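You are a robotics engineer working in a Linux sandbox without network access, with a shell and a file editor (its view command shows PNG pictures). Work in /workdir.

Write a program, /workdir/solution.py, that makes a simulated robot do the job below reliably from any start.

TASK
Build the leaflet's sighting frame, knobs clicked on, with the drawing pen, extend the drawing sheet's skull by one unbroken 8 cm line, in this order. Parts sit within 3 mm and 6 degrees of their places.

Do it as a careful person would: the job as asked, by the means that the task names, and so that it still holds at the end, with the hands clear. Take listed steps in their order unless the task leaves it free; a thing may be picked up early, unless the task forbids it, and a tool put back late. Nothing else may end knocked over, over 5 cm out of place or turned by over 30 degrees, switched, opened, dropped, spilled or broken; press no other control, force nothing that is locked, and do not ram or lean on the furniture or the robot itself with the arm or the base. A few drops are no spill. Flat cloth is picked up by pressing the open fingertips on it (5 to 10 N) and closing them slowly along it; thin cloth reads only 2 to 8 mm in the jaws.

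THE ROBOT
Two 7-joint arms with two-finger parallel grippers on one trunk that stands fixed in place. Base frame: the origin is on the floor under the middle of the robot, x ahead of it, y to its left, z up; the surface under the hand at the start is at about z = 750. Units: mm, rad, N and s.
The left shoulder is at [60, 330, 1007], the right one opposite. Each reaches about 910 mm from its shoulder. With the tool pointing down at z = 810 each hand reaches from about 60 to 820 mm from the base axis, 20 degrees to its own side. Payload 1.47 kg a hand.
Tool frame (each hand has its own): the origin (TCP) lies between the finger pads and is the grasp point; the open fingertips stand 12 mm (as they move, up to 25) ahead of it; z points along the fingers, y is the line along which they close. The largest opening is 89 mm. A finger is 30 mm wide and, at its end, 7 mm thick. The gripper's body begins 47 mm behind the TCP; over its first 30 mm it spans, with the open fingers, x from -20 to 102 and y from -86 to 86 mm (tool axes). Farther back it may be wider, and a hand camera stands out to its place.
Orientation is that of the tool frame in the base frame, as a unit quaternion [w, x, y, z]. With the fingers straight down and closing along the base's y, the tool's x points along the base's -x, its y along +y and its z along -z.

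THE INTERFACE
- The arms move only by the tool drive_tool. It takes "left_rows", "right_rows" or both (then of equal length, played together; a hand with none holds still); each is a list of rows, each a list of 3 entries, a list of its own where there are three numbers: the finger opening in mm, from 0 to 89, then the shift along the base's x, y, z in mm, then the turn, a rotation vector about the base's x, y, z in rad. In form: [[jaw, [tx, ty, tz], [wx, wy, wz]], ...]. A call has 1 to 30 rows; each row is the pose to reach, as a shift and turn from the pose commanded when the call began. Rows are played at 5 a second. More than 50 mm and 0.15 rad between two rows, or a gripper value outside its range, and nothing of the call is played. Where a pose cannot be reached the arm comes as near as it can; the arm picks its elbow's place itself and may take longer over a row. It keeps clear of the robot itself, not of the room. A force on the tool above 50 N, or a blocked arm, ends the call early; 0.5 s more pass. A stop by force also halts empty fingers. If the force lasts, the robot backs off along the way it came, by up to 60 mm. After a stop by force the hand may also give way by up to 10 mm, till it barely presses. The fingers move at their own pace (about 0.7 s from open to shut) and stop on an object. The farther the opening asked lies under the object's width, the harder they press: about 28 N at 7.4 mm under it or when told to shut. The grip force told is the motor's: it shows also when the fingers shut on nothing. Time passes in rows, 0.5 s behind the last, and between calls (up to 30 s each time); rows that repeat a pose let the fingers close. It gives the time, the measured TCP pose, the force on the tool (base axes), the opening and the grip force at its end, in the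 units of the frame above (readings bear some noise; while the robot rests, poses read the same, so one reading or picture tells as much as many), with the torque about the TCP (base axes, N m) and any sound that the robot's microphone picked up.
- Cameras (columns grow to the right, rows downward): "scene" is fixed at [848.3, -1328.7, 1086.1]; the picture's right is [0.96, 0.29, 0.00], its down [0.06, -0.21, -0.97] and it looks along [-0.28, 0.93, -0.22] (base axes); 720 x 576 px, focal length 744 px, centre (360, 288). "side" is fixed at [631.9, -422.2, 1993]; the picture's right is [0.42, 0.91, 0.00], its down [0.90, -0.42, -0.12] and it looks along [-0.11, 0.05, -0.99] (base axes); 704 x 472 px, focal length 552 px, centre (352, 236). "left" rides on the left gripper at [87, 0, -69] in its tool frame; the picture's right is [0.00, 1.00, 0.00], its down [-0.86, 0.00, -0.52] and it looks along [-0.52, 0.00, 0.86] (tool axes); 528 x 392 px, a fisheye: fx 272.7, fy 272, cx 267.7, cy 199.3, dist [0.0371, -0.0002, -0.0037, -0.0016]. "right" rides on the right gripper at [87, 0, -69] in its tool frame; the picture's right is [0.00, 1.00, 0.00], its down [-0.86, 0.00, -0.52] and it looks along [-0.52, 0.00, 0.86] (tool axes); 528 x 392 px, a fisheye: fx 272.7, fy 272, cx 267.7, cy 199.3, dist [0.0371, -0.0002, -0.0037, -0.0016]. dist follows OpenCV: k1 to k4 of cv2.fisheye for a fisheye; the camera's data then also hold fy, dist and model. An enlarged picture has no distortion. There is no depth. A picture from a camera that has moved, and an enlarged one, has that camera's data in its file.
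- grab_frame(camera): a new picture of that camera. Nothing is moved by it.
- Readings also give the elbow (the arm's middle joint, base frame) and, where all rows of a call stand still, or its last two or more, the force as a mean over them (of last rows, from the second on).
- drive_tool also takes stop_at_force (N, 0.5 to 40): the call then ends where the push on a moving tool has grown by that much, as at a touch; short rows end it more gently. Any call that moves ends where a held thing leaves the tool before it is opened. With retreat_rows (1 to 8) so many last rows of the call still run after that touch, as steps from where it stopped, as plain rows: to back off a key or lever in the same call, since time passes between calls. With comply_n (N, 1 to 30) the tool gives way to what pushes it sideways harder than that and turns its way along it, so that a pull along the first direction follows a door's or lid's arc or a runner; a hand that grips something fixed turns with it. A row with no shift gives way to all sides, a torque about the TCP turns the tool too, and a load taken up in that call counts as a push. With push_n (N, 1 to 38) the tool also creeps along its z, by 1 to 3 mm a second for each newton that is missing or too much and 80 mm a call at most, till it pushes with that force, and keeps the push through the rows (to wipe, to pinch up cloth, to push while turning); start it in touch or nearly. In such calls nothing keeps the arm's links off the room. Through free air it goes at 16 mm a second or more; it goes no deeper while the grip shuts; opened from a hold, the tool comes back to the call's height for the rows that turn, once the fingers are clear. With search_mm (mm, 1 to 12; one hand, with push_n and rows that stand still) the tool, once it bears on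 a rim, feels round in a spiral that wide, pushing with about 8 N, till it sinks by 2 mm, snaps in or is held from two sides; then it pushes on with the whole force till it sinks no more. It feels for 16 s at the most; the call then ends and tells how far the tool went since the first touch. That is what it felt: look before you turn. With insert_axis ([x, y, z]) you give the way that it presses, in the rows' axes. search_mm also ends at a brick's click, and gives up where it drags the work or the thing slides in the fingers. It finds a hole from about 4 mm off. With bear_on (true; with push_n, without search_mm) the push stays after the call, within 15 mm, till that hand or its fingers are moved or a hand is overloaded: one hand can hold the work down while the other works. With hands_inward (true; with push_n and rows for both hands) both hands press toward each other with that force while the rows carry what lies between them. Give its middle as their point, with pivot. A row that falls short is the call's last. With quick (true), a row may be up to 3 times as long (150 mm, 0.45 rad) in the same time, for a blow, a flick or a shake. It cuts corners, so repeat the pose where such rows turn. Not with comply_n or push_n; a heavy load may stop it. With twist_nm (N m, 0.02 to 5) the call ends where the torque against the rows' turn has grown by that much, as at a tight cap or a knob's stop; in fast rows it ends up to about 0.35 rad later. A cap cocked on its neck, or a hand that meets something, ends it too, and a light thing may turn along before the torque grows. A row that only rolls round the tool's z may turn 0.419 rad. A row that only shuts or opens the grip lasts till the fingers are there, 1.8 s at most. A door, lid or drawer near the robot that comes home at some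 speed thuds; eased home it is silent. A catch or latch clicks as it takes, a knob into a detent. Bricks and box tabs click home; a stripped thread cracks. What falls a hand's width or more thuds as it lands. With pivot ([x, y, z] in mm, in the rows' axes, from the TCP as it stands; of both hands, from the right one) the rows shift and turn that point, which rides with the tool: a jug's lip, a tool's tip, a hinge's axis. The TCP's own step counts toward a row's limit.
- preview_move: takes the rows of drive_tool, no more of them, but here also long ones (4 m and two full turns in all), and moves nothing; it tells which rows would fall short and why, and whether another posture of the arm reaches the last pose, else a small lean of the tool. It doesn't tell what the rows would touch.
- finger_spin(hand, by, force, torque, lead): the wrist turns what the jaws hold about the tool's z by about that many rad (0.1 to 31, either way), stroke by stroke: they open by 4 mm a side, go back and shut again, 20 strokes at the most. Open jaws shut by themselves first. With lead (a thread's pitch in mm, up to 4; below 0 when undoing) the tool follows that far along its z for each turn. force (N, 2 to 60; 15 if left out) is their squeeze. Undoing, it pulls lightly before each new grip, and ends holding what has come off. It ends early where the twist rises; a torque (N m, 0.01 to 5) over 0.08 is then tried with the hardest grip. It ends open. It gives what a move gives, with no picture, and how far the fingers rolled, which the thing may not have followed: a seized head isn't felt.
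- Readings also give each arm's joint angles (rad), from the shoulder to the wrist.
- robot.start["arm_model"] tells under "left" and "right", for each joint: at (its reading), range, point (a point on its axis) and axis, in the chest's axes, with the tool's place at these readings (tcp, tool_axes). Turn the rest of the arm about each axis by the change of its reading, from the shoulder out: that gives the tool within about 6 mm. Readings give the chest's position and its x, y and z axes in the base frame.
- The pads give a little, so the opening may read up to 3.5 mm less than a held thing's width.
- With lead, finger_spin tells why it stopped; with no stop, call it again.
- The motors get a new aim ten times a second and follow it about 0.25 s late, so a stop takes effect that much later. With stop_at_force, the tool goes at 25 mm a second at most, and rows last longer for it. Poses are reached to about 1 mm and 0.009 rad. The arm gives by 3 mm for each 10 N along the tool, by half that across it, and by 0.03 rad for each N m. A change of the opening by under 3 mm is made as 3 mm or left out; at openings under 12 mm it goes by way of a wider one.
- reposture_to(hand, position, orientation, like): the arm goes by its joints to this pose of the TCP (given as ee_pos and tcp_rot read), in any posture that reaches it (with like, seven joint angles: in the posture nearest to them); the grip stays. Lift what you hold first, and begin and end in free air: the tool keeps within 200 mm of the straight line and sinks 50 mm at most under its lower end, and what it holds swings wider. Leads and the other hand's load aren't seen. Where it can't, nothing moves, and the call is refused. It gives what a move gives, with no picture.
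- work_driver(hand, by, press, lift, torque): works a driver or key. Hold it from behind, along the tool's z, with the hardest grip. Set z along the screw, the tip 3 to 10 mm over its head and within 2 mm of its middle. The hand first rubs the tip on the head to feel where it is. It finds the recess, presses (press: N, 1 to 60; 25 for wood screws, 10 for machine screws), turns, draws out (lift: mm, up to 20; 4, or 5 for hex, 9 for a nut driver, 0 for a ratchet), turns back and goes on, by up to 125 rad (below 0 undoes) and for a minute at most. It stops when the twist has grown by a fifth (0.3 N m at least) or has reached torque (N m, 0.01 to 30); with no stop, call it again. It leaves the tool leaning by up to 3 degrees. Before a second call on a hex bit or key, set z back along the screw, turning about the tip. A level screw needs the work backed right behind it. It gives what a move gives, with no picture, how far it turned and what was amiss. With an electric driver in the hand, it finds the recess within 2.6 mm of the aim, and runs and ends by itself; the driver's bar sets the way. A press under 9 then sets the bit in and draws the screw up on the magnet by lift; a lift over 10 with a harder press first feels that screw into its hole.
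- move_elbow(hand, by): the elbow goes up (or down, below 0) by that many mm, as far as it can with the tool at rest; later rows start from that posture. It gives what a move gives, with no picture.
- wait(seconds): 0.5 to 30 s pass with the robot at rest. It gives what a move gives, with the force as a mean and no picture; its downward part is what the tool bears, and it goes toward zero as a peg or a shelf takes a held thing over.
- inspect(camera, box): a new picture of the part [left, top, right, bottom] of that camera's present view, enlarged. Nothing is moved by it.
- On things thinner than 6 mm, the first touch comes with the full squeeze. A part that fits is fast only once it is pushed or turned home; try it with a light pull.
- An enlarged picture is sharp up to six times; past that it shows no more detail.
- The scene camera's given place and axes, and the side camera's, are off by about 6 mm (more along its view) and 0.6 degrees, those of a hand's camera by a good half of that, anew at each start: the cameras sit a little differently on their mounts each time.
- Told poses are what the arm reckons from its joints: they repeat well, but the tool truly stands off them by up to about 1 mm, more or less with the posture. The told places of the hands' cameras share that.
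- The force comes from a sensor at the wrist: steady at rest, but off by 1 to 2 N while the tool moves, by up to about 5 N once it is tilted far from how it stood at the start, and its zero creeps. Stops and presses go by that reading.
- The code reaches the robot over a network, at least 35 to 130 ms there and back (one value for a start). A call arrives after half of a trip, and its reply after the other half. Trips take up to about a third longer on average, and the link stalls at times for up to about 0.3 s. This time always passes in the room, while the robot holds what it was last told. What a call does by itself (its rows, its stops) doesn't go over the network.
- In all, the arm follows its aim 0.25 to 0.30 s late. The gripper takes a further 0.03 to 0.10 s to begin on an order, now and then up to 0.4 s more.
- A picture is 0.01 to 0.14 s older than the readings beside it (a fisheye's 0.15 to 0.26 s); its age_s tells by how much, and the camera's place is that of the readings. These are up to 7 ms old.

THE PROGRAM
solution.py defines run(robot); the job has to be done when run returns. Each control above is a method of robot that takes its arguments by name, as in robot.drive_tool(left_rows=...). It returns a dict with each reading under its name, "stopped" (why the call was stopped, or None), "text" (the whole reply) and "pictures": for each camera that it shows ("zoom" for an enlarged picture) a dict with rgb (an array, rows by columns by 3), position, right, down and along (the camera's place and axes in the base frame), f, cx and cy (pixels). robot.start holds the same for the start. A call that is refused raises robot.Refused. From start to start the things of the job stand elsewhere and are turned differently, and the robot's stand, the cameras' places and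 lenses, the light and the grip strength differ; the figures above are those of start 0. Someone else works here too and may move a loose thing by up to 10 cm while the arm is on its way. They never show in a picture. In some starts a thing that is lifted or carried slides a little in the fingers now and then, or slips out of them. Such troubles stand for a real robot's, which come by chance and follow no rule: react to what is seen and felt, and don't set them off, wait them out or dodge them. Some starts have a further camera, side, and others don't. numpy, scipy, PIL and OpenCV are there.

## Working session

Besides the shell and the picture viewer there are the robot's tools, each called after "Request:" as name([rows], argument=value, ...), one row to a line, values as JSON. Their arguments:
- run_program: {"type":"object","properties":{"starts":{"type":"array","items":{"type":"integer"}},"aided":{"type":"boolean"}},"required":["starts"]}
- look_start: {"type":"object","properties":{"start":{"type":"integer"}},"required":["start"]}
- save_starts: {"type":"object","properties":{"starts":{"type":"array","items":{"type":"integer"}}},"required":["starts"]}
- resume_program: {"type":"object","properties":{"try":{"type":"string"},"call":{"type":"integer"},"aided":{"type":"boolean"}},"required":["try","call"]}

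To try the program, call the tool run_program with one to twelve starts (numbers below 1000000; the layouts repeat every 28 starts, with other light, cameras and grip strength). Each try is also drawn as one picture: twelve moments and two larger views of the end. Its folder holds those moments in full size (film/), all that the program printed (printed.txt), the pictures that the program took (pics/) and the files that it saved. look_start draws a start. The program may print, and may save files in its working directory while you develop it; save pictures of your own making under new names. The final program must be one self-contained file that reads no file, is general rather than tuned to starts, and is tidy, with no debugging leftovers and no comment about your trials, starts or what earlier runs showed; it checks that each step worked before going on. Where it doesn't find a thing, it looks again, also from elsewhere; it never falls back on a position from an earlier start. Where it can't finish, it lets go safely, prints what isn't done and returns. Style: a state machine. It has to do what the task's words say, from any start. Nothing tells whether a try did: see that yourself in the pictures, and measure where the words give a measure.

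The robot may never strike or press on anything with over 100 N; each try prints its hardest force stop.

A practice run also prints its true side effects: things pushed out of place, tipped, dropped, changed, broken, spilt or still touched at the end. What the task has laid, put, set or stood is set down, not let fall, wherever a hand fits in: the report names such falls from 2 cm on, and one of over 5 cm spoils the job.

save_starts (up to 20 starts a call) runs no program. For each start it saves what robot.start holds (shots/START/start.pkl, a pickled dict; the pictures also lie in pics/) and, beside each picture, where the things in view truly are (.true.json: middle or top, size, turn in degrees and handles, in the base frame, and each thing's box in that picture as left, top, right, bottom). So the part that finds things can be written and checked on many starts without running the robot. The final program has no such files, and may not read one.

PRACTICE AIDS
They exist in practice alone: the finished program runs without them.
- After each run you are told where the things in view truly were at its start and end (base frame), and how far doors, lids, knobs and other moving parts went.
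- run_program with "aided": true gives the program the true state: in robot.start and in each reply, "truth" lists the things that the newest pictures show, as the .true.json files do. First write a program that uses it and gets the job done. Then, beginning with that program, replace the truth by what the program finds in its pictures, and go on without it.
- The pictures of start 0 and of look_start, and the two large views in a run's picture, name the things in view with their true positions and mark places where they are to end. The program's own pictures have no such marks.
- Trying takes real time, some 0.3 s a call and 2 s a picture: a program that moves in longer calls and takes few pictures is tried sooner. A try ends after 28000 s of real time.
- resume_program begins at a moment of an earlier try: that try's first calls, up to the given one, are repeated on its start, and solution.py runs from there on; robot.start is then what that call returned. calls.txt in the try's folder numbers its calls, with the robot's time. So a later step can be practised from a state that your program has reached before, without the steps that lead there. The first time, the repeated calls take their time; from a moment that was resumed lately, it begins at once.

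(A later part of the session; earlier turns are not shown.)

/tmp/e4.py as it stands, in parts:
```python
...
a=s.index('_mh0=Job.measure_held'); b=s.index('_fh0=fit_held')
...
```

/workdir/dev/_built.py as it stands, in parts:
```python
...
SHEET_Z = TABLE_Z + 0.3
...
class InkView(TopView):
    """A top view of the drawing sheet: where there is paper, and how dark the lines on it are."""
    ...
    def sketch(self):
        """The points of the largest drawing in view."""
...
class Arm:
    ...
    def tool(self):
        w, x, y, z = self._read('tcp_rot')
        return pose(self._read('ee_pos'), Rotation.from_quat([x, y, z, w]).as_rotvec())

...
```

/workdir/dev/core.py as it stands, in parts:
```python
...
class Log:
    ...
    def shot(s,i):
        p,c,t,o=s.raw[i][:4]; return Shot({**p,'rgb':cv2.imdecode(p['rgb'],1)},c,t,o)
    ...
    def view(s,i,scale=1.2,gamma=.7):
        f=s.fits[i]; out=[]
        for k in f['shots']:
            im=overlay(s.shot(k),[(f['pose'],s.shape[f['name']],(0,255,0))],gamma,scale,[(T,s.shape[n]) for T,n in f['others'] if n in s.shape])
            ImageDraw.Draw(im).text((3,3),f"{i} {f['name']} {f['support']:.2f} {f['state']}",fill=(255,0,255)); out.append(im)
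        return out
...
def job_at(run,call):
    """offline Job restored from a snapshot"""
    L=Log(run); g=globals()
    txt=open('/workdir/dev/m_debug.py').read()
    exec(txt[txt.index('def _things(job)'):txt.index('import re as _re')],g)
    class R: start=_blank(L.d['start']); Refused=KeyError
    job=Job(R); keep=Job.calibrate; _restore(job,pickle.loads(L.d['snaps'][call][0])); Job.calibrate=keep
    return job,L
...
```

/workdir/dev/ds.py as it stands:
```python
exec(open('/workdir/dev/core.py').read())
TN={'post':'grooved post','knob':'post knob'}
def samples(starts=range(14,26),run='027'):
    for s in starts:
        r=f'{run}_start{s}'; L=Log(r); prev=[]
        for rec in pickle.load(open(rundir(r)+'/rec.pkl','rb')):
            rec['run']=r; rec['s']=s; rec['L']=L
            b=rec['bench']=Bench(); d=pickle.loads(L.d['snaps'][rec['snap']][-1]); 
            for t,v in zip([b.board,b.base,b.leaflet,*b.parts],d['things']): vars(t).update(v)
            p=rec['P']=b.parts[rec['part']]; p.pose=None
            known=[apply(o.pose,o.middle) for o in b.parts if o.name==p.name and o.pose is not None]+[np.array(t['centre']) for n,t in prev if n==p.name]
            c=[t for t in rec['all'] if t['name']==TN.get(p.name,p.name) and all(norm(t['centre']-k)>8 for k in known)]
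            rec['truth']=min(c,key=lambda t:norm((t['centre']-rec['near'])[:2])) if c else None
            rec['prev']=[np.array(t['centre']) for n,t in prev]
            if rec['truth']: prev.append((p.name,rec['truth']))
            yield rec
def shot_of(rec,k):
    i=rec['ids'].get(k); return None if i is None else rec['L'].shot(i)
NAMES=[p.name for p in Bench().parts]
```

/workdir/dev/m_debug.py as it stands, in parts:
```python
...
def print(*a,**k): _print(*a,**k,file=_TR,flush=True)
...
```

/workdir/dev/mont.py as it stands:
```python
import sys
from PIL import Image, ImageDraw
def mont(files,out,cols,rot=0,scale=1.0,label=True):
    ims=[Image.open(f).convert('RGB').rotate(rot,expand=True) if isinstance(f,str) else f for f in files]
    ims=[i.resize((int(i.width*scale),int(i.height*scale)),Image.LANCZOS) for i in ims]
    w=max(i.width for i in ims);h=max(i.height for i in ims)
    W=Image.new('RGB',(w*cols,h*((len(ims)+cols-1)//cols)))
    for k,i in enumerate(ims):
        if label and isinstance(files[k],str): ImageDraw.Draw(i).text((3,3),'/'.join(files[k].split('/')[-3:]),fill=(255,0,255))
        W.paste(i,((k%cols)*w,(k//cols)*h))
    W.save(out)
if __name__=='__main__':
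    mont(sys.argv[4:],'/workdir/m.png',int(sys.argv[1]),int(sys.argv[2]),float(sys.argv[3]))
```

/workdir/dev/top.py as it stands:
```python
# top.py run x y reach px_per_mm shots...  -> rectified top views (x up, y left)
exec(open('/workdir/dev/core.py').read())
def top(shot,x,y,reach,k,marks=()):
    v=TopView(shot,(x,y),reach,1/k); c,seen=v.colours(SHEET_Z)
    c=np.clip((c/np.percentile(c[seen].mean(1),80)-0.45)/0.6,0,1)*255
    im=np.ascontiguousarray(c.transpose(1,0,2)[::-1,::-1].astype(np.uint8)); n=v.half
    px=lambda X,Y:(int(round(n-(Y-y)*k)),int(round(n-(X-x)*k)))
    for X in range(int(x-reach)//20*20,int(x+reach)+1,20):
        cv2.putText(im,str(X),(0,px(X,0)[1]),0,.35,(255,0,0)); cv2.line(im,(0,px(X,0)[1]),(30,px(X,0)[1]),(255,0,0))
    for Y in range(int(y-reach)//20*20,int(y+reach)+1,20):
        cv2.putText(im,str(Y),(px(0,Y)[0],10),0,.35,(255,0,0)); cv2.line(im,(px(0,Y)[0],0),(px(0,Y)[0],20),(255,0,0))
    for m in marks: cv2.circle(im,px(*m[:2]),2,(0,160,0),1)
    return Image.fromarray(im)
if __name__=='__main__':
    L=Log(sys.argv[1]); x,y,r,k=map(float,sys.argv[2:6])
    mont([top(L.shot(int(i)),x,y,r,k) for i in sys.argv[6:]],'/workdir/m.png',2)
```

```bash
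cd /workdir && export OMP_NUM_THREADS=1 OPENBLAS_NUM_THREADS=1 && cat dev/evd.py dev/vd.py; for s in 48 49 50 52 53 54 55 56 57; do echo "--- $s"; dev/pl 036_start$s '== search drawing pen' | grep -E 'drawing pen s=|examined|!!|== (draw |lay|check_line)|way |stop|STOP' | cut -c1-150; done
```

```text
# evd.py runs : the drawn lines
exec(open('/workdir/dev/core.py').read())
for d in sorted(x for r in sys.argv[1:] for x in glob.glob(f'/workdir/runs/{r}*')):
    run=os.path.basename(d)
    if not os.path.exists(d+'/log.pkl'): continue
    L=Log(run)
    for call,sn in L.d['snaps'].items():
        if pickle.loads(sn[0])['state']!='check_line': continue
        job,_=job_at(run,call); (s,e),=job.lines; a=job.arm; h=unit(e-s); out=''
        for i,r in enumerate(L.raw):
            if r[5].startswith('check_line') and call<=r[4]<call+25:
                sh=L.shot(i); v=InkView(sh,(s+e)/2,60,[(sh.tool@a.held,a.part.shape)]); p=v.follow(s,e)
                if p is None: out+=' hidden'; continue
                ink=v.ink>.1; lab=cv2.connectedComponents(cv2.dilate(ink.astype(np.uint8),disc(1)))[1]*ink
                near=v.grid[ink&(norm(v.grid-s[:2])<9)]; w=v.ink[ink&(norm(v.grid-s[:2])<9)]; blob=np.r_[near[cv2.GaussianBlur(v.ink,(0,0),1.5)[ink&(norm(v.grid-s[:2])<9)].argmax()],SHEET_Z]
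                out+=f' | short {(e-p)@h:.1f} aside {np.cross(h,p-s)[2]:.1f} darkest at {(blob-s)@h:.1f} {np.cross(h,blob-s)[2]:.1f} parts {len(set(lab[norm(v.grid-s[:2])<7]))-1}'
        print(run,a.side,'askew %.2f'%np.cross(a.tool[:3,1],h)[2],out,flush=True)
# vd.py runs : picture of the drawn lines, with the planned ends marked
exec(open('/workdir/dev/top.py').read().split("if __name__")[0])
ims=[]
for d in sorted(x for r in sys.argv[1:] for x in glob.glob(f'/workdir/runs/{r}*')):
    run=os.path.basename(d)
    if not os.path.exists(d+'/log.pkl'): continue
    L=Log(run); calls=[c for c,sn in L.d['snaps'].items() if pickle.loads(sn[0])['state']=='check_line']
    if not calls: continue
    job,_=job_at(run,calls[0]); (s,e),=job.lines; i=[i for i,r in enumerate(L.raw) if r[5].startswith('check_line')][-1]
    im=top(L.shot(i),*((s+e)/2)[:2],55,3.4,(s,e)); ImageDraw.Draw(im).text((100,350),run,fill=(255,0,255)); ims.append(im)
mont(ims,'/workdir/m.png',min(5,len(ims)) if len(ims)!=6 else 3)
--- 48
 way draw left cost 3.0 lean 0.35 from [703 -88 755] tilt 89 to [703 -88 750] 0s
 fit#66 drawing pen s=0.72/1.0 d=[0.9 0.6 0.5] r=[7 1 3] at=[704.3 -87.8 755.3]
 == draw drawing pen @369
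 fit#67 drawing pen s=0.70/0.7 d=[0.8 -0.5 -2.1] r=[0 12 -1] at=[692.7 -47.4 782.1]
 380 t568 drive l n16 j0 [0.0 0.0 -16.0] {sf: 2} -> [686.7 -26.3 835.1] F[-0.5 0.4 1.6] w11.6 g28 STOP 10 (left) FORCE 
 == check_line drawing pen @384
 way on set_down draw left cost 3.0 lean 1.21 to [703 -88 750] 1s
 397 t606 drive l n14 j0 [0.0 0.0 -137.6] {sf: 3} -> [509.7 539.9 791.7] F[0.2 -0.3 -0.1] w11.6 g28 STOP 11 (left) FORCE 
 way lay left cost 4.2 lean 0.35 from [435 540 755] tilt 89 to [704 -88 755] 0s
 fit#75 drawing pen s=0.61/1.0 d=[0.2 -0.3 -0.5] r=[-0 -4 1] at=[435.3 539.5 754.4]
 == lay drawing pen @446
 fit#76 drawing pen s=0.74/0.7 d=[0.7 -0.2 -0.7] r=[-0 -7 -1] at=[703.8 -87.0 790.9]
 454 t731 drive l n7 j0 [0.0 0.0 -31.0] {sf: 3} -> [695.5 -5.1 780.0] F[0.5 -0.3 1.2] w11.6 g28 STOP 7 (left) FORCE 
 fit#77 drawing pen s=0.81/1.0 d=[0.3 0.3 0.8] r=[2 0 1] at=[704.7 -87.5 755.4]
--- 49
 way draw right cost 3.1 lean 0.00 from [695 -137 756] tilt 90 to [695 -137 750] 0s
 fit#105 drawing pen s=0.74/1.0 d=[-1.2 0.5 -0.5] r=[13 0 2] at=[694.2 -136.5 754.1]
 == draw drawing pen @387
 fit#106 drawing pen s=0.65/0.7 d=[-0.7 0.5 0.2] r=[-1 12 -2] at=[691.6 -99.2 780.3]
 400 t601 drive r n16 j0 [0.0 0.0 -16.0] {sf: 2} -> [679.7 -81.7 832.7] F[-0.5 0.1 1.0] w11.8 g28 STOP 13 (right) FORCE 
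 == check_line drawing pen @404
 way on use lay right cost 2.0 lean 0.00 to [694 -136 754] 1s
 == lay drawing pen @414
 fit#107 drawing pen s=0.69/0.7 d=[3.5 -0.2 -3.4] r=[0 8 -1] at=[693.6 -132.6 792.1]
 !! TROUBLE the drawing pen has slid in the jaws
 examined#108 s=0.65 v=1.4 tone=0.67 moved=[0.4 -0.3 -0.3] swing=-1.5 at=[411.2 -65.3 1099.7] tilt=90.4 2s true [419.0, -66.0, 1100.0] tilt 91
 fit#109 drawing pen s=0.59/0.7 d=[0.6 0.0 -2.4] r=[0 38 1] at=[482.7 -65.1 1099.4]
 way on use lay right cost 1.9 lean 0.03 to [694 -136 754] 1s
 == lay drawing pen @450
 457 t707 drive r n7 j0 [0.0 0.0 -31.0] {sf: 3} -> [691.6 -53.0 776.1] F[-0.8 0.5 1.5] w11.8 g28 STOP 7 (right) FORCE 
 fit#148 drawing pen s=0.76/1.0 d=[0.1 0.7 -0.6] r=[4 0 -9] at=[693.7 -135.9 753.7]
--- 50
 way draw left cost 3.2 lean 0.35 from [704 -88 749] tilt 86 to [704 -88 750] 0s
 fit#146 drawing pen s=0.76/1.0 d=[-0.0 -0.3 0.9] r=[-2 -0 0] at=[703.8 -88.6 750.1]
 == draw drawing pen @464
 fit#147 drawing pen s=0.84/0.5 d=[0.6 0.3 0.4] r=[-1 -2 -0] at=[692.8 -46.1 779.5]
 475 t765 drive l n16 j0 [0.0 0.0 -16.0] {sf: 2} -> [682.6 -22.6 835.0] F[0.5 1.0 0.7] w11.6 g28 STOP 12 (left) FORCE 
 == check_line drawing pen @479
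 !! TROUBLE the line stops short
Setback: the line stops short
 examined#148 s=0.71 v=1.4 tone=0.89 moved=[1.0 0.2 2.6] swing=5.5 at=[400.2 66.5 1094.0] tilt=71.5 2s true [392.0, 66.0, 1091.0] tilt 71
 fit#149 drawing pen s=0.74/0.6 d=[0.1 0.1 0.8] r=[-0 -10 1] at=[331.3 66.8 1069.4]
 way on use draw left cost 0.8 lean 1.24 to [704 -89 750] 1s
 == draw drawing pen @520
 fit#188 drawing pen s=0.73/0.5 d=[1.5 -0.4 1.9] r=[2 -44 -3] at=[693.2 -52.3 779.9]
 !! TROUBLE the drawing pen has slid in the jaws
 examined#189 s=0.70 v=1.4 tone=0.87 moved=[-1.4 -0.6 0.1] swing=0.3 at=[398.9 66.4 1093.9] tilt=71.0 2s true [391.0, 66.0, 1090.0] tilt 71
 fit#190 drawing pen s=0.62/0.5 d=[0.1 -0.0 1.5] r=[1 -18 -2] at=[330.7 65.9 1067.5]
 way on use draw left cost 0.6 lean 1.23 to [704 -89 750] 1s
 == draw drawing pen @565
 fit#229 drawing pen s=0.78/0.5 d=[0.9 -0.0 2.2] r=[1 -24 -2] at=[692.8 -51.0 779.8]
 577 t960 drive l n16 j0 [0.0 0.0 -16.0] {sf: 2} -> [680.6 -22.1 834.3] F[0.5 1.2 0.7] w11.2 g28 STOP 12 (left) FORCE 
 == check_line drawing pen @581
 way on use lay left cost 1.2 lean 0.30 to [704 -89 750] 1s
 == lay drawing pen @588
 fit#230 drawing pen s=0.58/0.5 d=[1.6 0.2 -3.8] r=[-1 36 3] at=[703.0 -90.3 792.7]
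 !! TROUBLE the drawing pen has slid in the jaws
 examined#231 s=0.73 v=1.4 tone=0.90 moved=[0.4 0.3 2.7] swing=2.8 at=[399.3 66.7 1092.1] tilt=71.9 2s true [391.0, 67.0, 1089.0] tilt 72
 fit#232 drawing pen s=0.67/0.7 d=[-0.2 0.1 0.7] r=[-1 -4 1] at=[330.4 66.8 1068.3]
 way on use lay left cost 1.4 lean 0.26 to [704 -89 750] 1s
 == lay drawing pen @628
 fit#271 drawing pen s=0.69/0.6 d=[1.1 -0.4 2.1] r=[1 -46 -1] at=[704.0 -88.8 779.3]
 !! TROUBLE the drawing pen has slid in the jaws
 examined#272 s=0.73 v=1.4 tone=0.85 moved=[0.8 -0.3 0.6] swing=-0.4 at=[400.1 66.2 1090.8] tilt=71.0 2s true [392.0, 66.0, 1088.0] tilt 71
 fit#273 drawing pen s=0.67/0.5 d=[0.3 0.1 1.1] r=[0 -15 -1] at=[331.6 65.8 1064.8]
 way on use lay left cost 1.3 lean 0.28 to [704 -89 750] 1s
 == lay drawing pen @667
 fit#312 drawing pen s=0.72/0.5 d=[0.5 0.1 0.8] r=[0 -8 -1] at=[703.0 -89.3 783.9]
 675 t1141 drive l n7 j0 [0.0 0.0 -31.0] {sf: 3} -> [695.2 -8.3 784.3] F[0.0 0.8 0.9] w11.2 g28 STOP 7 (left) FORCE 
 fit#313 drawing pen s=0.78/1.0 d=[1.3 -0.3 0.0] r=[-15 -2 -8] at=[704.4 -89.0 751.2]
--- 52
 way draw left cost 3.6 lean 0.85 from [747 -89 754] tilt 88 to [747 -89 750] 0s
 fit#67 drawing pen s=0.83/1.0 d=[0.2 -0.4 0.6] r=[-5 -0 0] at=[747.0 -89.6 755.1]
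 == draw drawing pen @345
 fit#68 drawing pen s=0.79/0.5 d=[0.5 -0.2 1.1] r=[1 3 -1] at=[742.1 -47.3 779.3]
 354 t559 drive l n16 j0 [0.0 0.0 -16.0] {sf: 2} -> [736.7 -24.6 844.1] F[0.3 -0.2 1.2] w11.7 g28 STOP 13 (left) FORCE 
 == check_line drawing pen @358
 way on use lay left cost 1.9 lean 0.85 to [747 -90 755] 1s
 == lay drawing pen @363
 fit#69 drawing pen s=0.42/0.6 d=[-4.7 0.4 3.0] r=[-2 -65 0] at=[746.9 -87.0 778.3]
 !! TROUBLE the drawing pen has slid in the jaws
 examined#70 s=0.69 v=1.5 tone=0.77 moved=[2.2 0.8 0.3] swing=1.7 at=[405.6 66.9 1087.9] tilt=41.4 2s true [400.0, 67.0, 1083.0] tilt 41
 fit#71 drawing pen s=0.49/0.6 d=[0.3 0.0 0.8] r=[-1 -25 1] at=[359.3 67.3 1031.2]
 way on use lay left cost 1.7 lean 0.82 to [747 -90 755] 1s
 == lay drawing pen @403
 409 t670 drive l n7 j0 [0.0 0.0 -31.0] {sf: 3} -> [746.2 1.8 781.3] F[0.2 -0.1 0.8] w11.7 g28 STOP 7 (left) FORCE 
 fit#110 drawing pen s=0.84/1.0 d=[1.1 -1.3 0.7] r=[7 0 -5] at=[747.8 -90.9 754.4]
--- 53
 way draw left cost 3.0 lean 0.35 from [704 -90 755] tilt 89 to [704 -90 750] 0s
 fit#67 drawing pen s=0.69/1.0 d=[0.2 0.4 0.1] r=[-3 -0 -2] at=[704.0 -89.5 755.2]
 == draw drawing pen @338
 fit#68 drawing pen s=0.67/0.7 d=[2.0 -0.2 -5.2] r=[0 27 -1] at=[691.2 -46.6 784.5]
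 !! TROUBLE the drawing pen has slid in the jaws
 examined#69 s=0.70 v=1.6 tone=0.85 moved=[0.3 0.3 1.1] swing=-0.8 at=[403.1 65.9 1093.8] tilt=69.9 2s true [410.0, 66.0, 1091.0] tilt 70
 fit#70 drawing pen s=0.53/0.7 d=[2.2 -0.0 -4.2] r=[0 35 1] at=[467.6 66.2 1070.4]
 way on use draw left cost 0.1 lean 1.22 to [704 -89 750] 1s
 == draw drawing pen @378
 385 t571 drive l n16 j0 [0.0 0.0 -16.0] {sf: 2} -> [685.7 -26.1 834.3] F[1.3 0.1 0.7] w11.6 g28 STOP 12 (left) FORCE 
 == check_line drawing pen @389
 way on set_down draw left cost 0.1 lean 1.22 to [704 -89 750] 1s
 402 t608 drive l n14 j0 [0.0 0.0 -139.7] {sf: 3} -> [509.6 539.5 791.1] F[0.8 -0.3 -1.1] w11.6 g28 STOP 11 (left) FORCE 
 way lay left cost 4.4 lean 0.35 from [434 539 755] tilt 89 to [704 -89 755] 0s
 fit#113 drawing pen s=0.62/1.0 d=[-0.8 0.8 -0.5] r=[-0 1 2] at=[433.5 539.8 754.9]
 == lay drawing pen @423
 fit#114 drawing pen s=0.71/0.7 d=[1.1 0.1 -0.6] r=[-0 -6 -1] at=[703.9 -88.2 791.1]
 431 t668 drive l n7 j0 [0.0 0.0 -31.0] {sf: 3} -> [695.3 -6.6 779.7] F[0.7 -0.2 0.1] w11.6 g28 STOP 7 (left) FORCE 
 fit#115 drawing pen s=0.82/1.0 d=[-0.1 0.3 1.1] r=[7 1 -2] at=[703.7 -89.2 755.8]
--- 54
 way draw left cost 3.3 lean 0.60 from [754 -40 754] tilt 89 to [754 -40 750] 0s
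 fit#391 drawing pen s=0.83/1.0 d=[-0.6 -0.7 0.1] r=[4 0 1] at=[753.7 -40.3 754.1]
 == draw drawing pen @788
 fit#392 drawing pen s=0.77/0.5 d=[-0.7 0.2 0.7] r=[-0 -10 -0] at=[770.0 -11.1 780.6]
 798 t1572 drive l n16 j0 [0.0 0.0 -16.0] {sf: 2} -> [756.0 12.0 837.7] F[-0.1 -0.7 2.5] w11.5 g28 STOP 12 (left) FORCE 
 == check_line drawing pen @802
 way on use lay left cost 1.6 lean 0.61 to [754 -40 754] 1s
 == lay drawing pen @809
 fit#393 drawing pen s=0.58/0.5 d=[-0.8 -0.6 0.9] r=[3 -17 -2] at=[754.6 -39.3 786.4]
 816 t1605 drive l n7 j0 [0.0 0.0 -31.0] {sf: 3} -> [743.3 46.6 781.3] F[0.0 -0.6 2.2] w11.5 g28 STOP 7 (left) FORCE 
 fit#394 drawing pen s=0.81/1.0 d=[-0.2 -0.5 -0.6] r=[-1 -0 26] at=[755.4 -40.6 753.7]
--- 55
 way draw left cost 4.5 lean 0.85 from [745 -112 754] tilt 88 to [745 -112 750] 0s
 fit#108 drawing pen s=0.57/1.0 d=[-1.2 -0.5 0.9] r=[14 0 4] at=[744.2 -112.6 753.9]
 == draw drawing pen @383
 fit#109 drawing pen s=0.46/1.0 d=[2.4 0.1 5.1] r=[0 -22 0] at=[741.6 -101.2 777.3]
 !! TROUBLE the drawing pen has slid in the jaws
 examined#110 s=0.71 v=1.9 tone=0.73 moved=[-0.6 0.1 -0.4] swing=-2.3 at=[394.1 65.9 1088.9] tilt=41.6 1s true [398.0, 66.0, 1083.0] tilt 42
 fit#111 drawing pen s=0.62/1.0 d=[1.1 0.2 0.5] r=[0 3 1] at=[441.1 65.8 1033.7]
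 way on use draw left cost 0.2 lean 0.72 to [744 -113 750] 1s
 == draw drawing pen @420
 fit#150 drawing pen s=0.72/1.0 d=[0.3 -0.0 0.0] r=[-0 -14 -0] at=[741.4 -96.9 780.0]
 428 t698 drive l n16 j0 [0.0 0.0 -16.0] {sf: 2} -> [735.2 -72.9 841.2] F[-0.3 -0.4 -0.2] w11.6 g28 STOP 13 (left) FORCE 
 == check_line drawing pen @432
 !! TROUBLE the line stops short
Setback: the line stops short
 examined#151 s=0.67 v=1.9 tone=0.81 moved=[-0.3 0.1 0.6] swing=1.2 at=[393.4 66.1 1088.6] tilt=41.3 2s true [398.0, 63.0, 1083.0] tilt 43
 fit#152 drawing pen s=0.12/1.0 d=[0.6 0.2 0.7] r=[0 -13 1] at=[442.1 65.8 1033.6]
 way on use draw left cost 0.2 lean 0.72 to [744 -113 750] 1s
 == draw drawing pen @467
 475 t790 drive l n16 j0 [0.0 0.0 -16.0] {sf: 2} -> [668.4 -93.8 841.1] F[-0.3 -0.2 0.0] w11.6 g28 STOP 12 (left) FORCE 
 == check_line drawing pen @479
 way on use lay left cost 1.8 lean 0.82 to [744 -113 754] 1s
 == lay drawing pen @483
 492 t819 drive l n7 j0 [0.0 0.0 -31.0] {sf: 3} -> [740.6 -21.9 782.3] F[-0.1 -0.1 -0.8] w11.6 g28 STOP 7 (left) FORCE 
 fit#191 drawing pen s=0.67/1.0 d=[1.6 -0.1 0.5] r=[-5 1 -30] at=[743.6 -112.7 754.4]
--- 56
 way draw right cost 2.7 lean 0.00 from [704 -139 756] tilt 90 to [704 -139 750] 0s
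 fit#105 drawing pen s=0.75/1.0 d=[-0.2 -0.2 0.9] r=[7 1 -1] at=[704.0 -138.9 756.1]
 == draw drawing pen @401
 fit#106 drawing pen s=0.64/0.7 d=[0.9 -0.1 -1.7] r=[0 13 -2] at=[692.3 -97.6 780.9]
 411 t682 drive r n16 j0 [0.0 0.0 -16.0] {sf: 2} -> [695.2 -114.7 835.3] F[1.9 0.0 1.7] w11.5 g28 STOP 9 (right) FORCE 
 == check_line drawing pen @415
 way on set_down draw right cost 2.7 lean 1.56 to [704 -139 750] 1s
 426 t712 drive r n14 j0 [0.0 0.0 -136.6] {sf: 3} -> [389.5 420.2 814.8] F[1.2 0.5 0.4] w11.1 g28 STOP 9 (right) FORCE 
 way lay left cost 4.4 lean 0.60 from [348 360 755] tilt 89 to [704 -139 756] 1s
 fit#116 drawing pen s=0.60/1.0 d=[-0.2 -0.7 -0.1] r=[1 -1 -0] at=[347.3 359.0 754.5]
 == lay drawing pen @491
 fit#117 drawing pen s=0.66/0.8 d=[1.3 -0.0 -1.6] r=[-1 -12 -1] at=[703.8 -136.9 793.5]
 500 t868 drive l n7 j0 [0.0 0.0 -31.0] {sf: 3} -> [695.1 -54.0 780.8] F[0.3 0.4 0.1] w11.5 g28 STOP 7 (left) FORCE 
 fit#118 drawing pen s=0.74/1.0 d=[-1.5 -0.1 1.6] r=[6 1 7] at=[703.0 -139.0 756.2]
--- 57
 way draw left cost 2.9 lean 0.00 from [704 11 756] tilt 90 to [704 11 750] 0s
 fit#104 drawing pen s=0.78/1.0 d=[0.2 -0.3 0.6] r=[7 1 3] at=[704.4 10.3 755.7]
 == draw drawing pen @388
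 fit#105 drawing pen s=0.79/0.7 d=[0.3 -0.0 -1.9] r=[-0 17 -2] at=[696.3 59.2 781.2]
 401 t643 drive l n16 j0 [0.0 0.0 -16.0] {sf: 2} -> [694.5 76.3 834.1] F[0.5 0.1 0.4] w11.5 g28 STOP 11 (left) FORCE 
 == check_line drawing pen @405
 way on set_down draw left cost 2.9 lean 1.56 to [704 11 750] 1s
 418 t684 drive l n14 j0 [0.0 0.0 -137.4] {sf: 3} -> [510.3 619.9 776.3] F[0.2 -0.1 0.5] w11.2 g28 STOP 13 (left) FORCE 
 way lay left cost 4.0 lean 0.00 from [427 619 755] tilt 89 to [704 10 756] 0s
 fit#110 drawing pen s=0.70/1.0 d=[-0.1 0.2 0.1] r=[0 -3 1] at=[426.4 618.9 755.0]
 == lay drawing pen @440
 fit#111 drawing pen s=0.73/0.7 d=[0.4 -0.1 -1.4] r=[0 6 -2] at=[704.2 10.7 791.7]
 448 t748 drive l n7 j0 [0.0 0.0 -31.0] {sf: 3} -> [695.7 93.0 776.1] F[0.4 -0.3 0.5] w11.5 g28 STOP 7 (left) FORCE 
 fit#112 drawing pen s=0.76/1.0 d=[-2.9 -0.9 1.4] r=[5 1 14] at=[702.4 9.6 755.9]
```

```bash
cd /workdir && export OMP_NUM_THREADS=1 OPENBLAS_NUM_THREADS=1 && rm -f m.png && python dev/evd.py 036 && python dev/vd.py 036
```

```text
036_start48 left askew 0.04  | short 1.6 aside -1.4 darkest at -0.1 -0.1 parts 1
036_start49 right askew 0.00  | short 2.5 aside -2.4 darkest at -0.7 -1.7 parts 1
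036_start50 left askew -0.01  | short 83.4 aside 0.9 darkest at 2.5 -8.6 parts 1
036_start50 left askew -0.01  | short 5.8 aside -7.4 darkest at 1.5 -5.9 parts 2
036_start52 left askew 0.02  | short 5.4 aside -4.5 darkest at -1.1 -2.1 parts 1
036_start53 left askew 0.00  | short 2.5 aside -3.3 darkest at -0.4 -1.3 parts 1
036_start54 left askew 0.07  | short 2.4 aside 2.9 darkest at -0.5 0.1 parts 1
036_start55 left askew 0.02  | short 14.5 aside 0.5 darkest at 1.0 0.2 parts 1
036_start55 left askew 0.01  | short 7.6 aside -0.9 darkest at -4.4 -0.2 parts 1
036_start56 right askew 0.00  | short -1.2 aside -1.7 darkest at 6.9 -1.8 parts 1
036_start57 left askew -0.02  | short -0.1 aside 0.4 darkest at 0.8 0.3 parts 1
```

View /workdir/m.png

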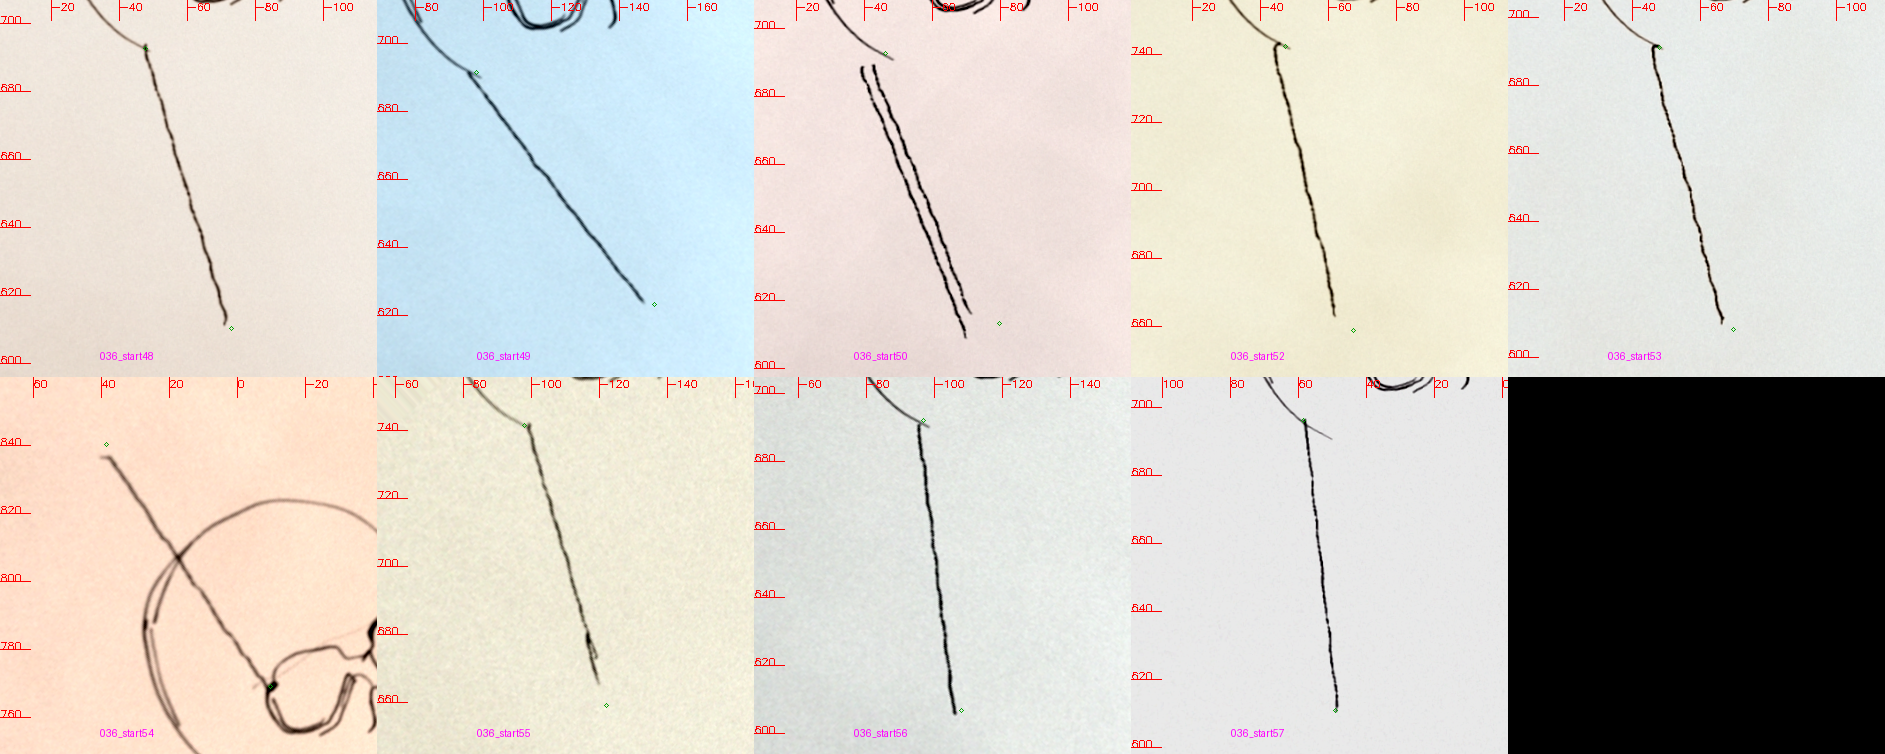

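```bash
cd /workdir && export OMP_NUM_THREADS=1 OPENBLAS_NUM_THREADS=1 && rm -f m.png && cat > /tmp/a.py <<'EOF'
exec(open('/workdir/dev/core.py').read())
ims=[]
for r,ids in (('036_start50',(147,148,188)),('036_start53',(68,)),('036_start55',(109,)),('036_start49',(106,)),('036_start52',(69,))):
    L=Log(r)
    for i in ids: ims+=L.view(i,0.85)
mont(ims,'/workdir/m.png',4)
EOF
python /tmp/a.py; cat src/c_fit.py
```

```text
# ---------------------------------------------------------------------------- pictures

def camera_pose(picture):
    T = np.eye(4)
    axes = np.column_stack([picture['right'], picture['down'], picture['along']])
    T[:3, :3] = Rotation.from_matrix(axes).as_matrix()
    T[:3, 3] = picture['position']
    return T


def likeness(rgb, colour):
    """How well pixels match a colour, from 0 to 1; their brightness counts for less than their hue."""
    apart = np.log((rgb + 10) / np.add(colour, 10, dtype=np.float32))
    brighter = apart.mean(-1, keepdims=True)
    return np.exp(-0.5 * ((norm(apart - brighter) / 0.18) ** 2 + (brighter[..., 0] / 0.6) ** 2))


class Shot:
    """A picture with the pose of its camera, and of the hand and jaws that it rides on."""

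    def __init__(self, picture, camera, tool, opening):
        self.picture, self.camera, self.tool, self.opening = picture, camera, tool, opening
        self.rgb = np.asarray(picture['rgb'], np.float32)
        self.size = np.array(self.rgb.shape[1::-1])
        self.eye = camera[:3, 3]

    @cached_property
    def smooth(self):
        return cv2.GaussianBlur(self.rgb, (0, 0), 0.7)

    @cached_property
    def hues(self):
        """The picture with its shadows and highlights toned down."""
        logs = np.log(self.smooth + 10)
        return 100 * (logs - 0.8 * logs.mean(2, keepdims=True))

    def scale(self, T):
        """How many pixels a millimetre takes at the pose T."""
        return self.picture['f'] / norm(T[:3, 3] - self.eye)

    def project(self, points):
        lens = self.picture
        d = (np.asarray(points, float) - self.eye) @ self.camera[:3, :3]
        if lens.get('model') == 'fisheye':
            radius = np.maximum(norm(d[..., :2]), 1e-9)
            angle = np.arctan2(radius, d[..., 2])
            scale = angle * np.polyval([*lens['dist'][::-1], 1], angle ** 2) / radius
        else:
            scale = 1 / np.maximum(d[..., 2], 1e-3)
        focal = [lens['f'], lens.get('fy', lens['f'])]
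        return d[..., :2] * scale[..., None] * focal + [lens['cx'] - 0.5, lens['cy'] - 0.5]

    def inside(self, pixels, margin=2):
        return np.all((pixels >= margin) & (pixels <= self.size - 1 - margin), axis=-1)

    def sample(self, pixels, image=None):
        grid = pixels.reshape(-1, pixels.shape[-2], 2).astype(np.float32)
        found = cv2.remap(self.rgb if image is None else image, grid[..., 0], grid[..., 1],
                          cv2.INTER_LINEAR, borderMode=cv2.BORDER_REPLICATE)
        return found.reshape(*pixels.shape[:-1], -1)

    def sees_pixels(self, pixels):
        """Which pixels are in the picture and show something other than the hand."""
        mask = np.ones(self.rgb.shape[:2], np.float32)
        for low, high in finger_blocks(self.opening).boxes:
            corners = np.stack(np.meshgrid(*np.linspace(low, high, 4).T), -1).reshape(-1, 3)
            outline = np.clip(self.project(apply(self.tool, corners)), -9999, 9999).astype(np.int32)
            cv2.fillConvexPoly(mask, cv2.convexHull(outline), 0)
        return self.inside(pixels) & (self.sample(pixels, mask)[..., 0] > 0.99)

    def sees(self, points, others=()):
        """Which points are in the picture and hidden neither by the hand nor by `others`."""
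        seen = self.inside(self.project(points))
        for T, shape in [(self.tool, finger_blocks(self.opening)), *others]:
            back = inverse(T)
            seen &= ~shape.hides(apply(back, points), apply(back, self.eye))
        return seen


# ---------------------------------------------------------------------------- edge fitting

GOOD_FIT = 0.4

# How far a pose may be off, along and about the axes, when it is fitted anew.
ON_A_TOP = (3, 3, 0.5, 0.002, 0.002, 0.03)
IN_A_SLOT = (2, 2, 0.3, 0.025, 0.005, 0.02)
JUST_PLACED = (1.5, 1.5, 1.5, 0.015, 0.015, 0.03)
ANYHOW = (2.5, 2.5, 8, 0.1, 0.1, 0.05)
IN_THE_JAWS = (1.5, 0.15, 3, 0.0012, 0.02, 0.0012)
SWUNG = (3, 0.3, 3, 0.003, 0.04, 0.003)
SLID_DOWN = (0.2, 0.15, 3, 0.0012, 0.004, 0.0012)


class EdgeProfiles:
    """Brightness steps across a shape's expected edges, in a set of pictures."""

    SMOOTH = 1.0         # px
    WEAKEST = 1.6        # grey levels per px

    def __init__(self, views, T, frame, spread, others):
        rows = [self._locate(shot, shape, T, frame, others) for shot, shape in views]
        self.count = sum(len(row[0]) for row in rows)
        self.in_view = np.mean([row[4] for row in rows])
        if self.count < 8:
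            return
        self.slope = np.vstack([row[3] for row in rows])
        self.half = int(np.clip(3 * np.percentile(norm(self.slope * spread), 90), 8, 130))
        steps = np.vstack([self._steps(shot, shot.hues if shape.vivid and shot.scale(T) < 2.5 else shot.smooth, *row[:3])
                           for (shot, shape), row in zip(views, rows) if len(row[0])])
        self._find_peaks(steps)

    @staticmethod
    def _locate(shot, shape, T, frame, others):
        """Pixels, normals, polarity and pose derivative of the edge points in view, and their share."""
        points, along, dark = shape.edges(apply(inverse(T), shot.eye))
        points, along, dark = apply(T, points), along @ T[:3, :3].T, dark @ T[:3, :3].T
        pixels = shot.project(points)
        tangent = shot.project(points + 0.05 * along) - pixels
        scale = shot.picture['f'] / norm(points - shot.eye)
        seen = shot.inside(pixels, 6) if shape.on_hand else shot.sees(points, others)
        keep = seen & (norm(tangent) > 0.01 * scale)
        points, pixels, dark = points[keep], pixels[keep], dark[keep]
        normal = unit(tangent[keep]) @ [[0, 1], [-1, 0]]

        def across(step):
            return np.sum((shot.project(points + 0.01 * step) - pixels) * normal, axis=1) * 100

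        axes = frame[:3, :3].T
        slope = [across(axis) for axis in axes]
        slope += [100 * across(np.cross(axis, points - frame[:3, 3]) / 100) for axis in axes]
        return pixels, normal, np.sign(across(dark)), np.column_stack(slope), seen.sum() / max(1, len(seen))

    def _steps(self, shot, image, pixels, normal, polarity):
        offsets = np.arange(-self.half, self.half + 1)
        line = pixels[:, None] + normal[:, None] * offsets[:, None]
        tangent = (normal @ [[0, -1], [1, 0]])[:, None]
        colours = np.mean([shot.sample(line + k * tangent, image) for k in (-3, -1.5, 0, 1.5, 3)], 0)
        change = gaussian_filter1d(colours, self.SMOOTH, axis=1, order=1)
        steps = norm(change) / np.sqrt(3)
        steps[change.sum(2) * polarity[:, None] > 0] = 0
        return steps * shot.inside(line)

    def _find_peaks(self, steps):
        """For every place on every profile: where the nearest step is, and how clear."""
        left, mid, right = steps[:, :-2], steps[:, 1:-1], steps[:, 2:]
        rival = cv2.dilate(steps.astype(np.float32), np.ones((1, 9)))[:, 1:-1]
        peak = (mid > left) & (mid >= right) & (mid > self.WEAKEST) & (mid > 0.5 * rival)
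        index = np.arange(mid.shape[1])
        exact = index + 0.5 * (left - right) / np.minimum(left - 2 * mid + right, -1e-6)
        before = np.maximum.accumulate(np.where(peak, index, -999), axis=1)
        after = np.minimum.accumulate(np.where(peak, index, 999)[:, ::-1], axis=1)[:, ::-1]
        nearest = np.where(index - before < after - index, before, after)
        none = np.abs(nearest) == 999
        nearest[none] = 0
        self.offset = np.take_along_axis(exact, nearest, 1) - (self.half - 1)
        height = np.take_along_axis(mid, nearest, 1)
        self.clarity = np.where(none, 0, height / (height + 2.0))

    def match(self, moves, width):
        """Target offsets and their weights, for each of several trial moves of the shape."""
        expected = moves @ self.slope.T
        column = np.clip(np.rint(expected).astype(int) + self.half - 1, 0, 2 * self.half - 2)
        row = np.arange(self.count)
        target = self.offset[row, column]
        return target, self.clarity[row, column] * np.exp(-0.5 * ((target - expected) / width) ** 2)

    def solve(self, spread, prior, so_far):
        """The best move within `spread`, and how well each edge point supports it, from 0 to 1."""
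        def merit(moves, width):
            support = self.match(moves, width)[1].mean(1)
            return support - 0.004 * np.sum(((moves + so_far) / prior) ** 2, axis=1)

        moves = np.random.default_rng(0).normal(size=(2500, 6)) * spread * 1.2
        moves[0] = 0
        width = max(2.0, self.half / 16)
        moves = moves[np.r_[0, np.argsort(-merit(moves, width))[:40]]]
        trust = min(1.0, 60 / self.count)
        for width in np.geomspace(1.5 * width, 1.2, 12):
            target, weight = self.match(moves, width)
            weight *= trust * 2 / width ** 2
            system = np.einsum('mn,ni,nj->mij', weight, self.slope, self.slope, optimize=True)
            system += np.diag(prior ** -2.0)
            pull = (weight * target) @ self.slope - so_far / prior ** 2
            moves = np.linalg.solve(system, pull[..., None])[..., 0]
        best = np.argmax(merit(moves, 1.5))
        return moves[best], self.match(moves[best:best + 1], 1.5)[1][0]

    def weakest(self, support):
        """The support of the edges that fix the shape's place in the direction that is least sure."""
        slope = self.slope[:, :3]
        return eigvalsh((slope.T * support) @ slope, slope.T @ slope + 1e-6 * np.eye(3))[0]


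@dataclass
class Fit:
    pose: np.ndarray
    support: float = 0.0
    weakest: float = 0.0
    in_view: float = 0.0
    tone: float = 1.0               # how well the colour matches

    @property
    def evidence(self):
        """The support, discounted where it is one-sided, much of the shape is hidden or its colour is wrong."""
        return min(self.support, 1.6 * self.weakest) * min(1.0, self.in_view / 0.7) * min(1.0, 0.3 + self.tone)


def fit_shape(views, guess, prior, frame=None, others=()):
    """Fit a shape's pose to pictures of it.

    `views` lists (shot, shape).  `prior` is how far the guess may be off along and about the axes
    of `frame` (the guess's own by default).  `others` lists (pose, shape) of things in the way.
    """
    frame = guess if frame is None else frame
    prior = np.maximum(np.asarray(prior, float), 1e-5)
    total, found = np.zeros(6), Fit(guess)
    for share in (1.0, 0.25, 0.05):
        profiles = EdgeProfiles(views, found.pose, frame, prior * share, others)
        if profiles.count < 8:
            return Fit(guess)
        move, support = profiles.solve(prior * share, prior, total)
        total += move
        found = Fit(frame @ pose(move[:3], move[3:]) @ inverse(frame) @ found.pose, support.mean(),
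                    profiles.weakest(support), profiles.in_view)
    return found
```

View /workdir/m.png

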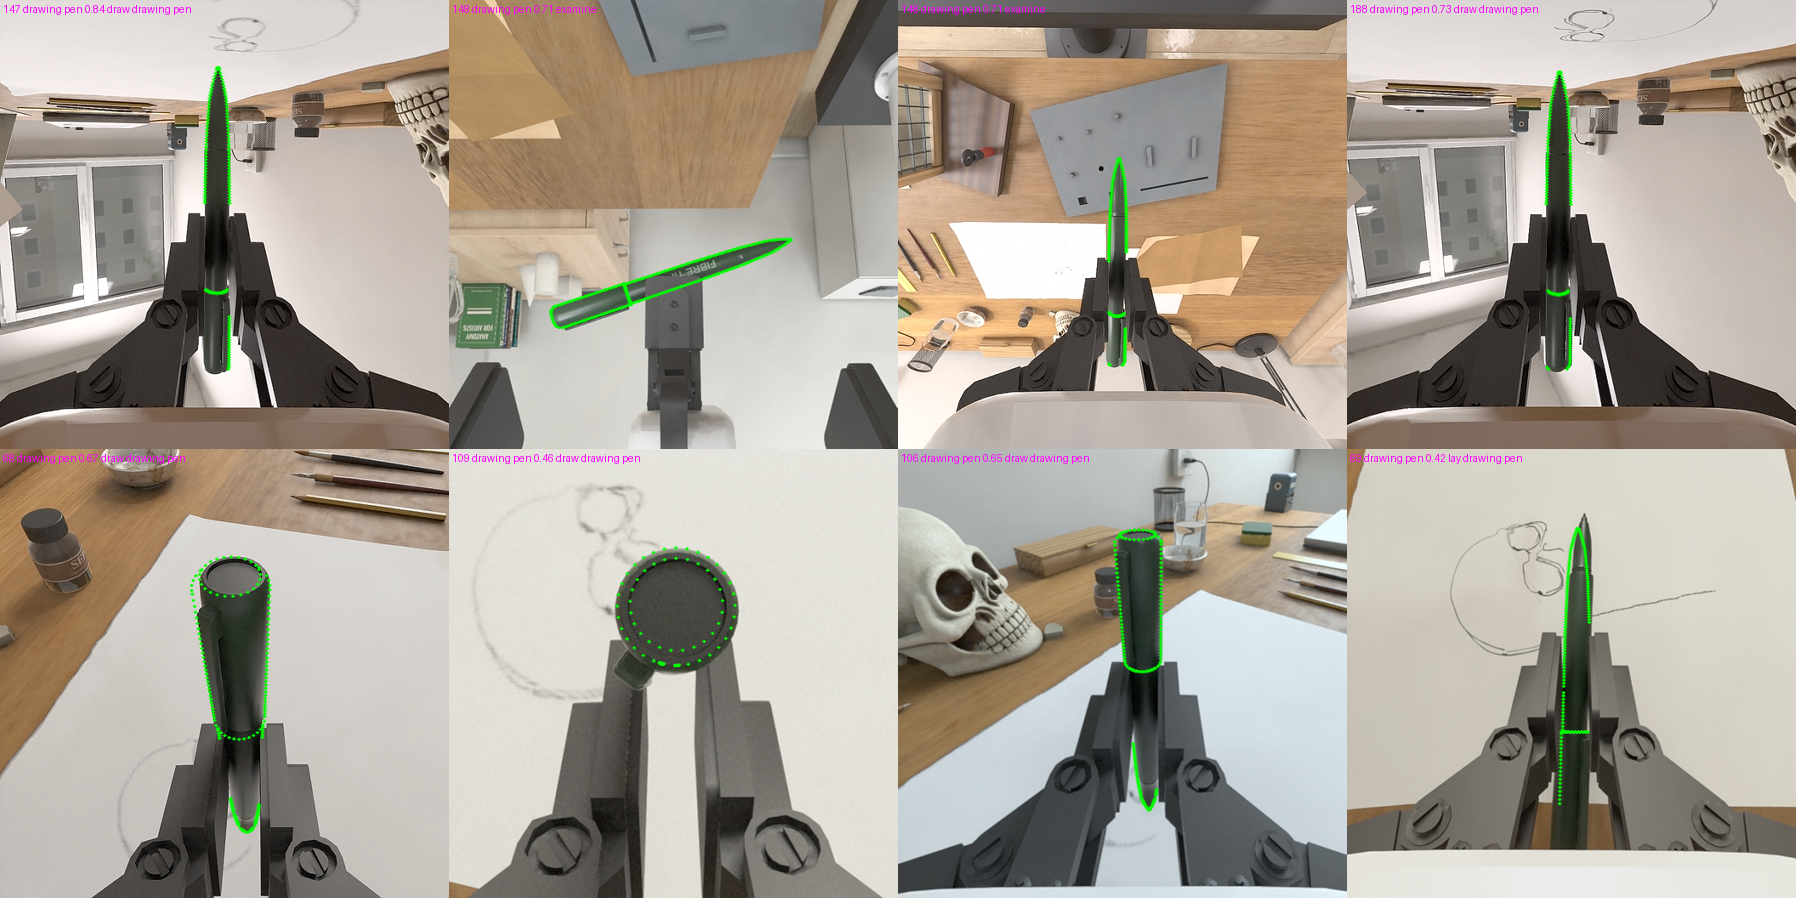

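```bash
cd /workdir && export OMP_NUM_THREADS=1 OPENBLAS_NUM_THREADS=1 && rm -f m.png && cat dev/evs.py | head -30; cat > /tmp/a.py <<'EOF'
exec(open('/workdir/dev/core.py').read())
ims=[]
for run in ('036_start54','036_start57'):
    L=Log(run); call=[c for c,sn in L.d['snaps'].items() if any(pickle.loads(s)['state']=='draw' for s in sn)][0]
    job,_=job_at(run,call); a=job.arm
    ids=[i for i,r in enumerate(L.raw) if r[5].startswith('read_sketch')]; print(ids)
    c=np.r_[job.home[:2,3],SHEET_Z]
    for k,i in enumerate(ids[-2:]):
        sh=L.shot(i); v=InkView(sh,c,130 if k==0 else 70,[(sh.tool@a.held,a.part.shape)]); sk=v.sketch(); c=sk.mean(0)
        ims.append(Image.fromarray(sh.rgb.astype(np.uint8)))
        im=np.dstack([np.clip(255-v.ink*900,0,255)]*3).astype(np.uint8); im[~v.paper]=(200,200,255)
        ij=np.rint((sk[:,:2]-v.grid[0,0])/v.cell).astype(int); im[ij[:,1],ij[:,0]]=(255,0,0)
        ims.append(Image.fromarray(im).resize((528,528)))
mont(ims,'/workdir/m.png',4)
EOF
python /tmp/a.py
```

```text
# evs.py part-indices... : evaluate guess_poses on the drop set
exec(open('/workdir/dev/ds.py').read())
import time as _t
want=set(map(int,sys.argv[2].split(','))); out={}
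for r in samples():
    if r['part'] not in want or not r['truth'] or r['truth']['centre'][2]<700: continue
    shots=[shot_of(r,k) for k in 'AB']; P=r['P']; c=np.array(r['truth']['centre']); t0=_t.time()
    if None in shots: print(r['s'],P.name,'no view'); continue
    P.shape.vivid=P.shape.vivid and 'plain' not in sys.argv[1]; fits=guess_poses(shots,P,r['near'],150,r['bench'],[])
    if P.name=='knob': fits=[f for f in fits if all(norm(apply(f.pose,P.middle)-q)>8 for q in r['prev'])]
    err=[norm(apply(f.pose,P.middle)-c) for f in fits]; ok=[i for i,e in enumerate(err) if e<6]; bad=[i for i,e in enumerate(err) if e>15]
    tl=lambda f:round(np.degrees(lean_of(f.pose)))
    print(r['s'],P.name,'t',r['truth']['tilt'],'d%.0f'%np.abs(c-r['near'])[:2].max(),'|',(f"rank {ok[0]} ev {fits[ok[0]].evidence:.2f} s {fits[ok[0]].support:.2f} tone {fits[ok[0]].tone:.2f} err {err[ok[0]]:.1f} tilt {tl(fits[ok[0]])}" if ok else f'MISS nearest {min(err):.0f}'),'| false %.2f %.2f'%((fits[bad[0]].evidence,fits[bad[0]].tone) if bad else (0,0)),'%.0fs'%(_t.time()-t0),flush=True)
    out[(r['s'],r['part'])]=fits[:8]
pickle.dump({k:[(f.pose,f.support,f.in_view) for f in v] for k,v in out.items()},open(f'/tmp/evs_{sys.argv[1]}.pkl','wb'))
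[122, 123, 124, 125]
[68, 69]
```

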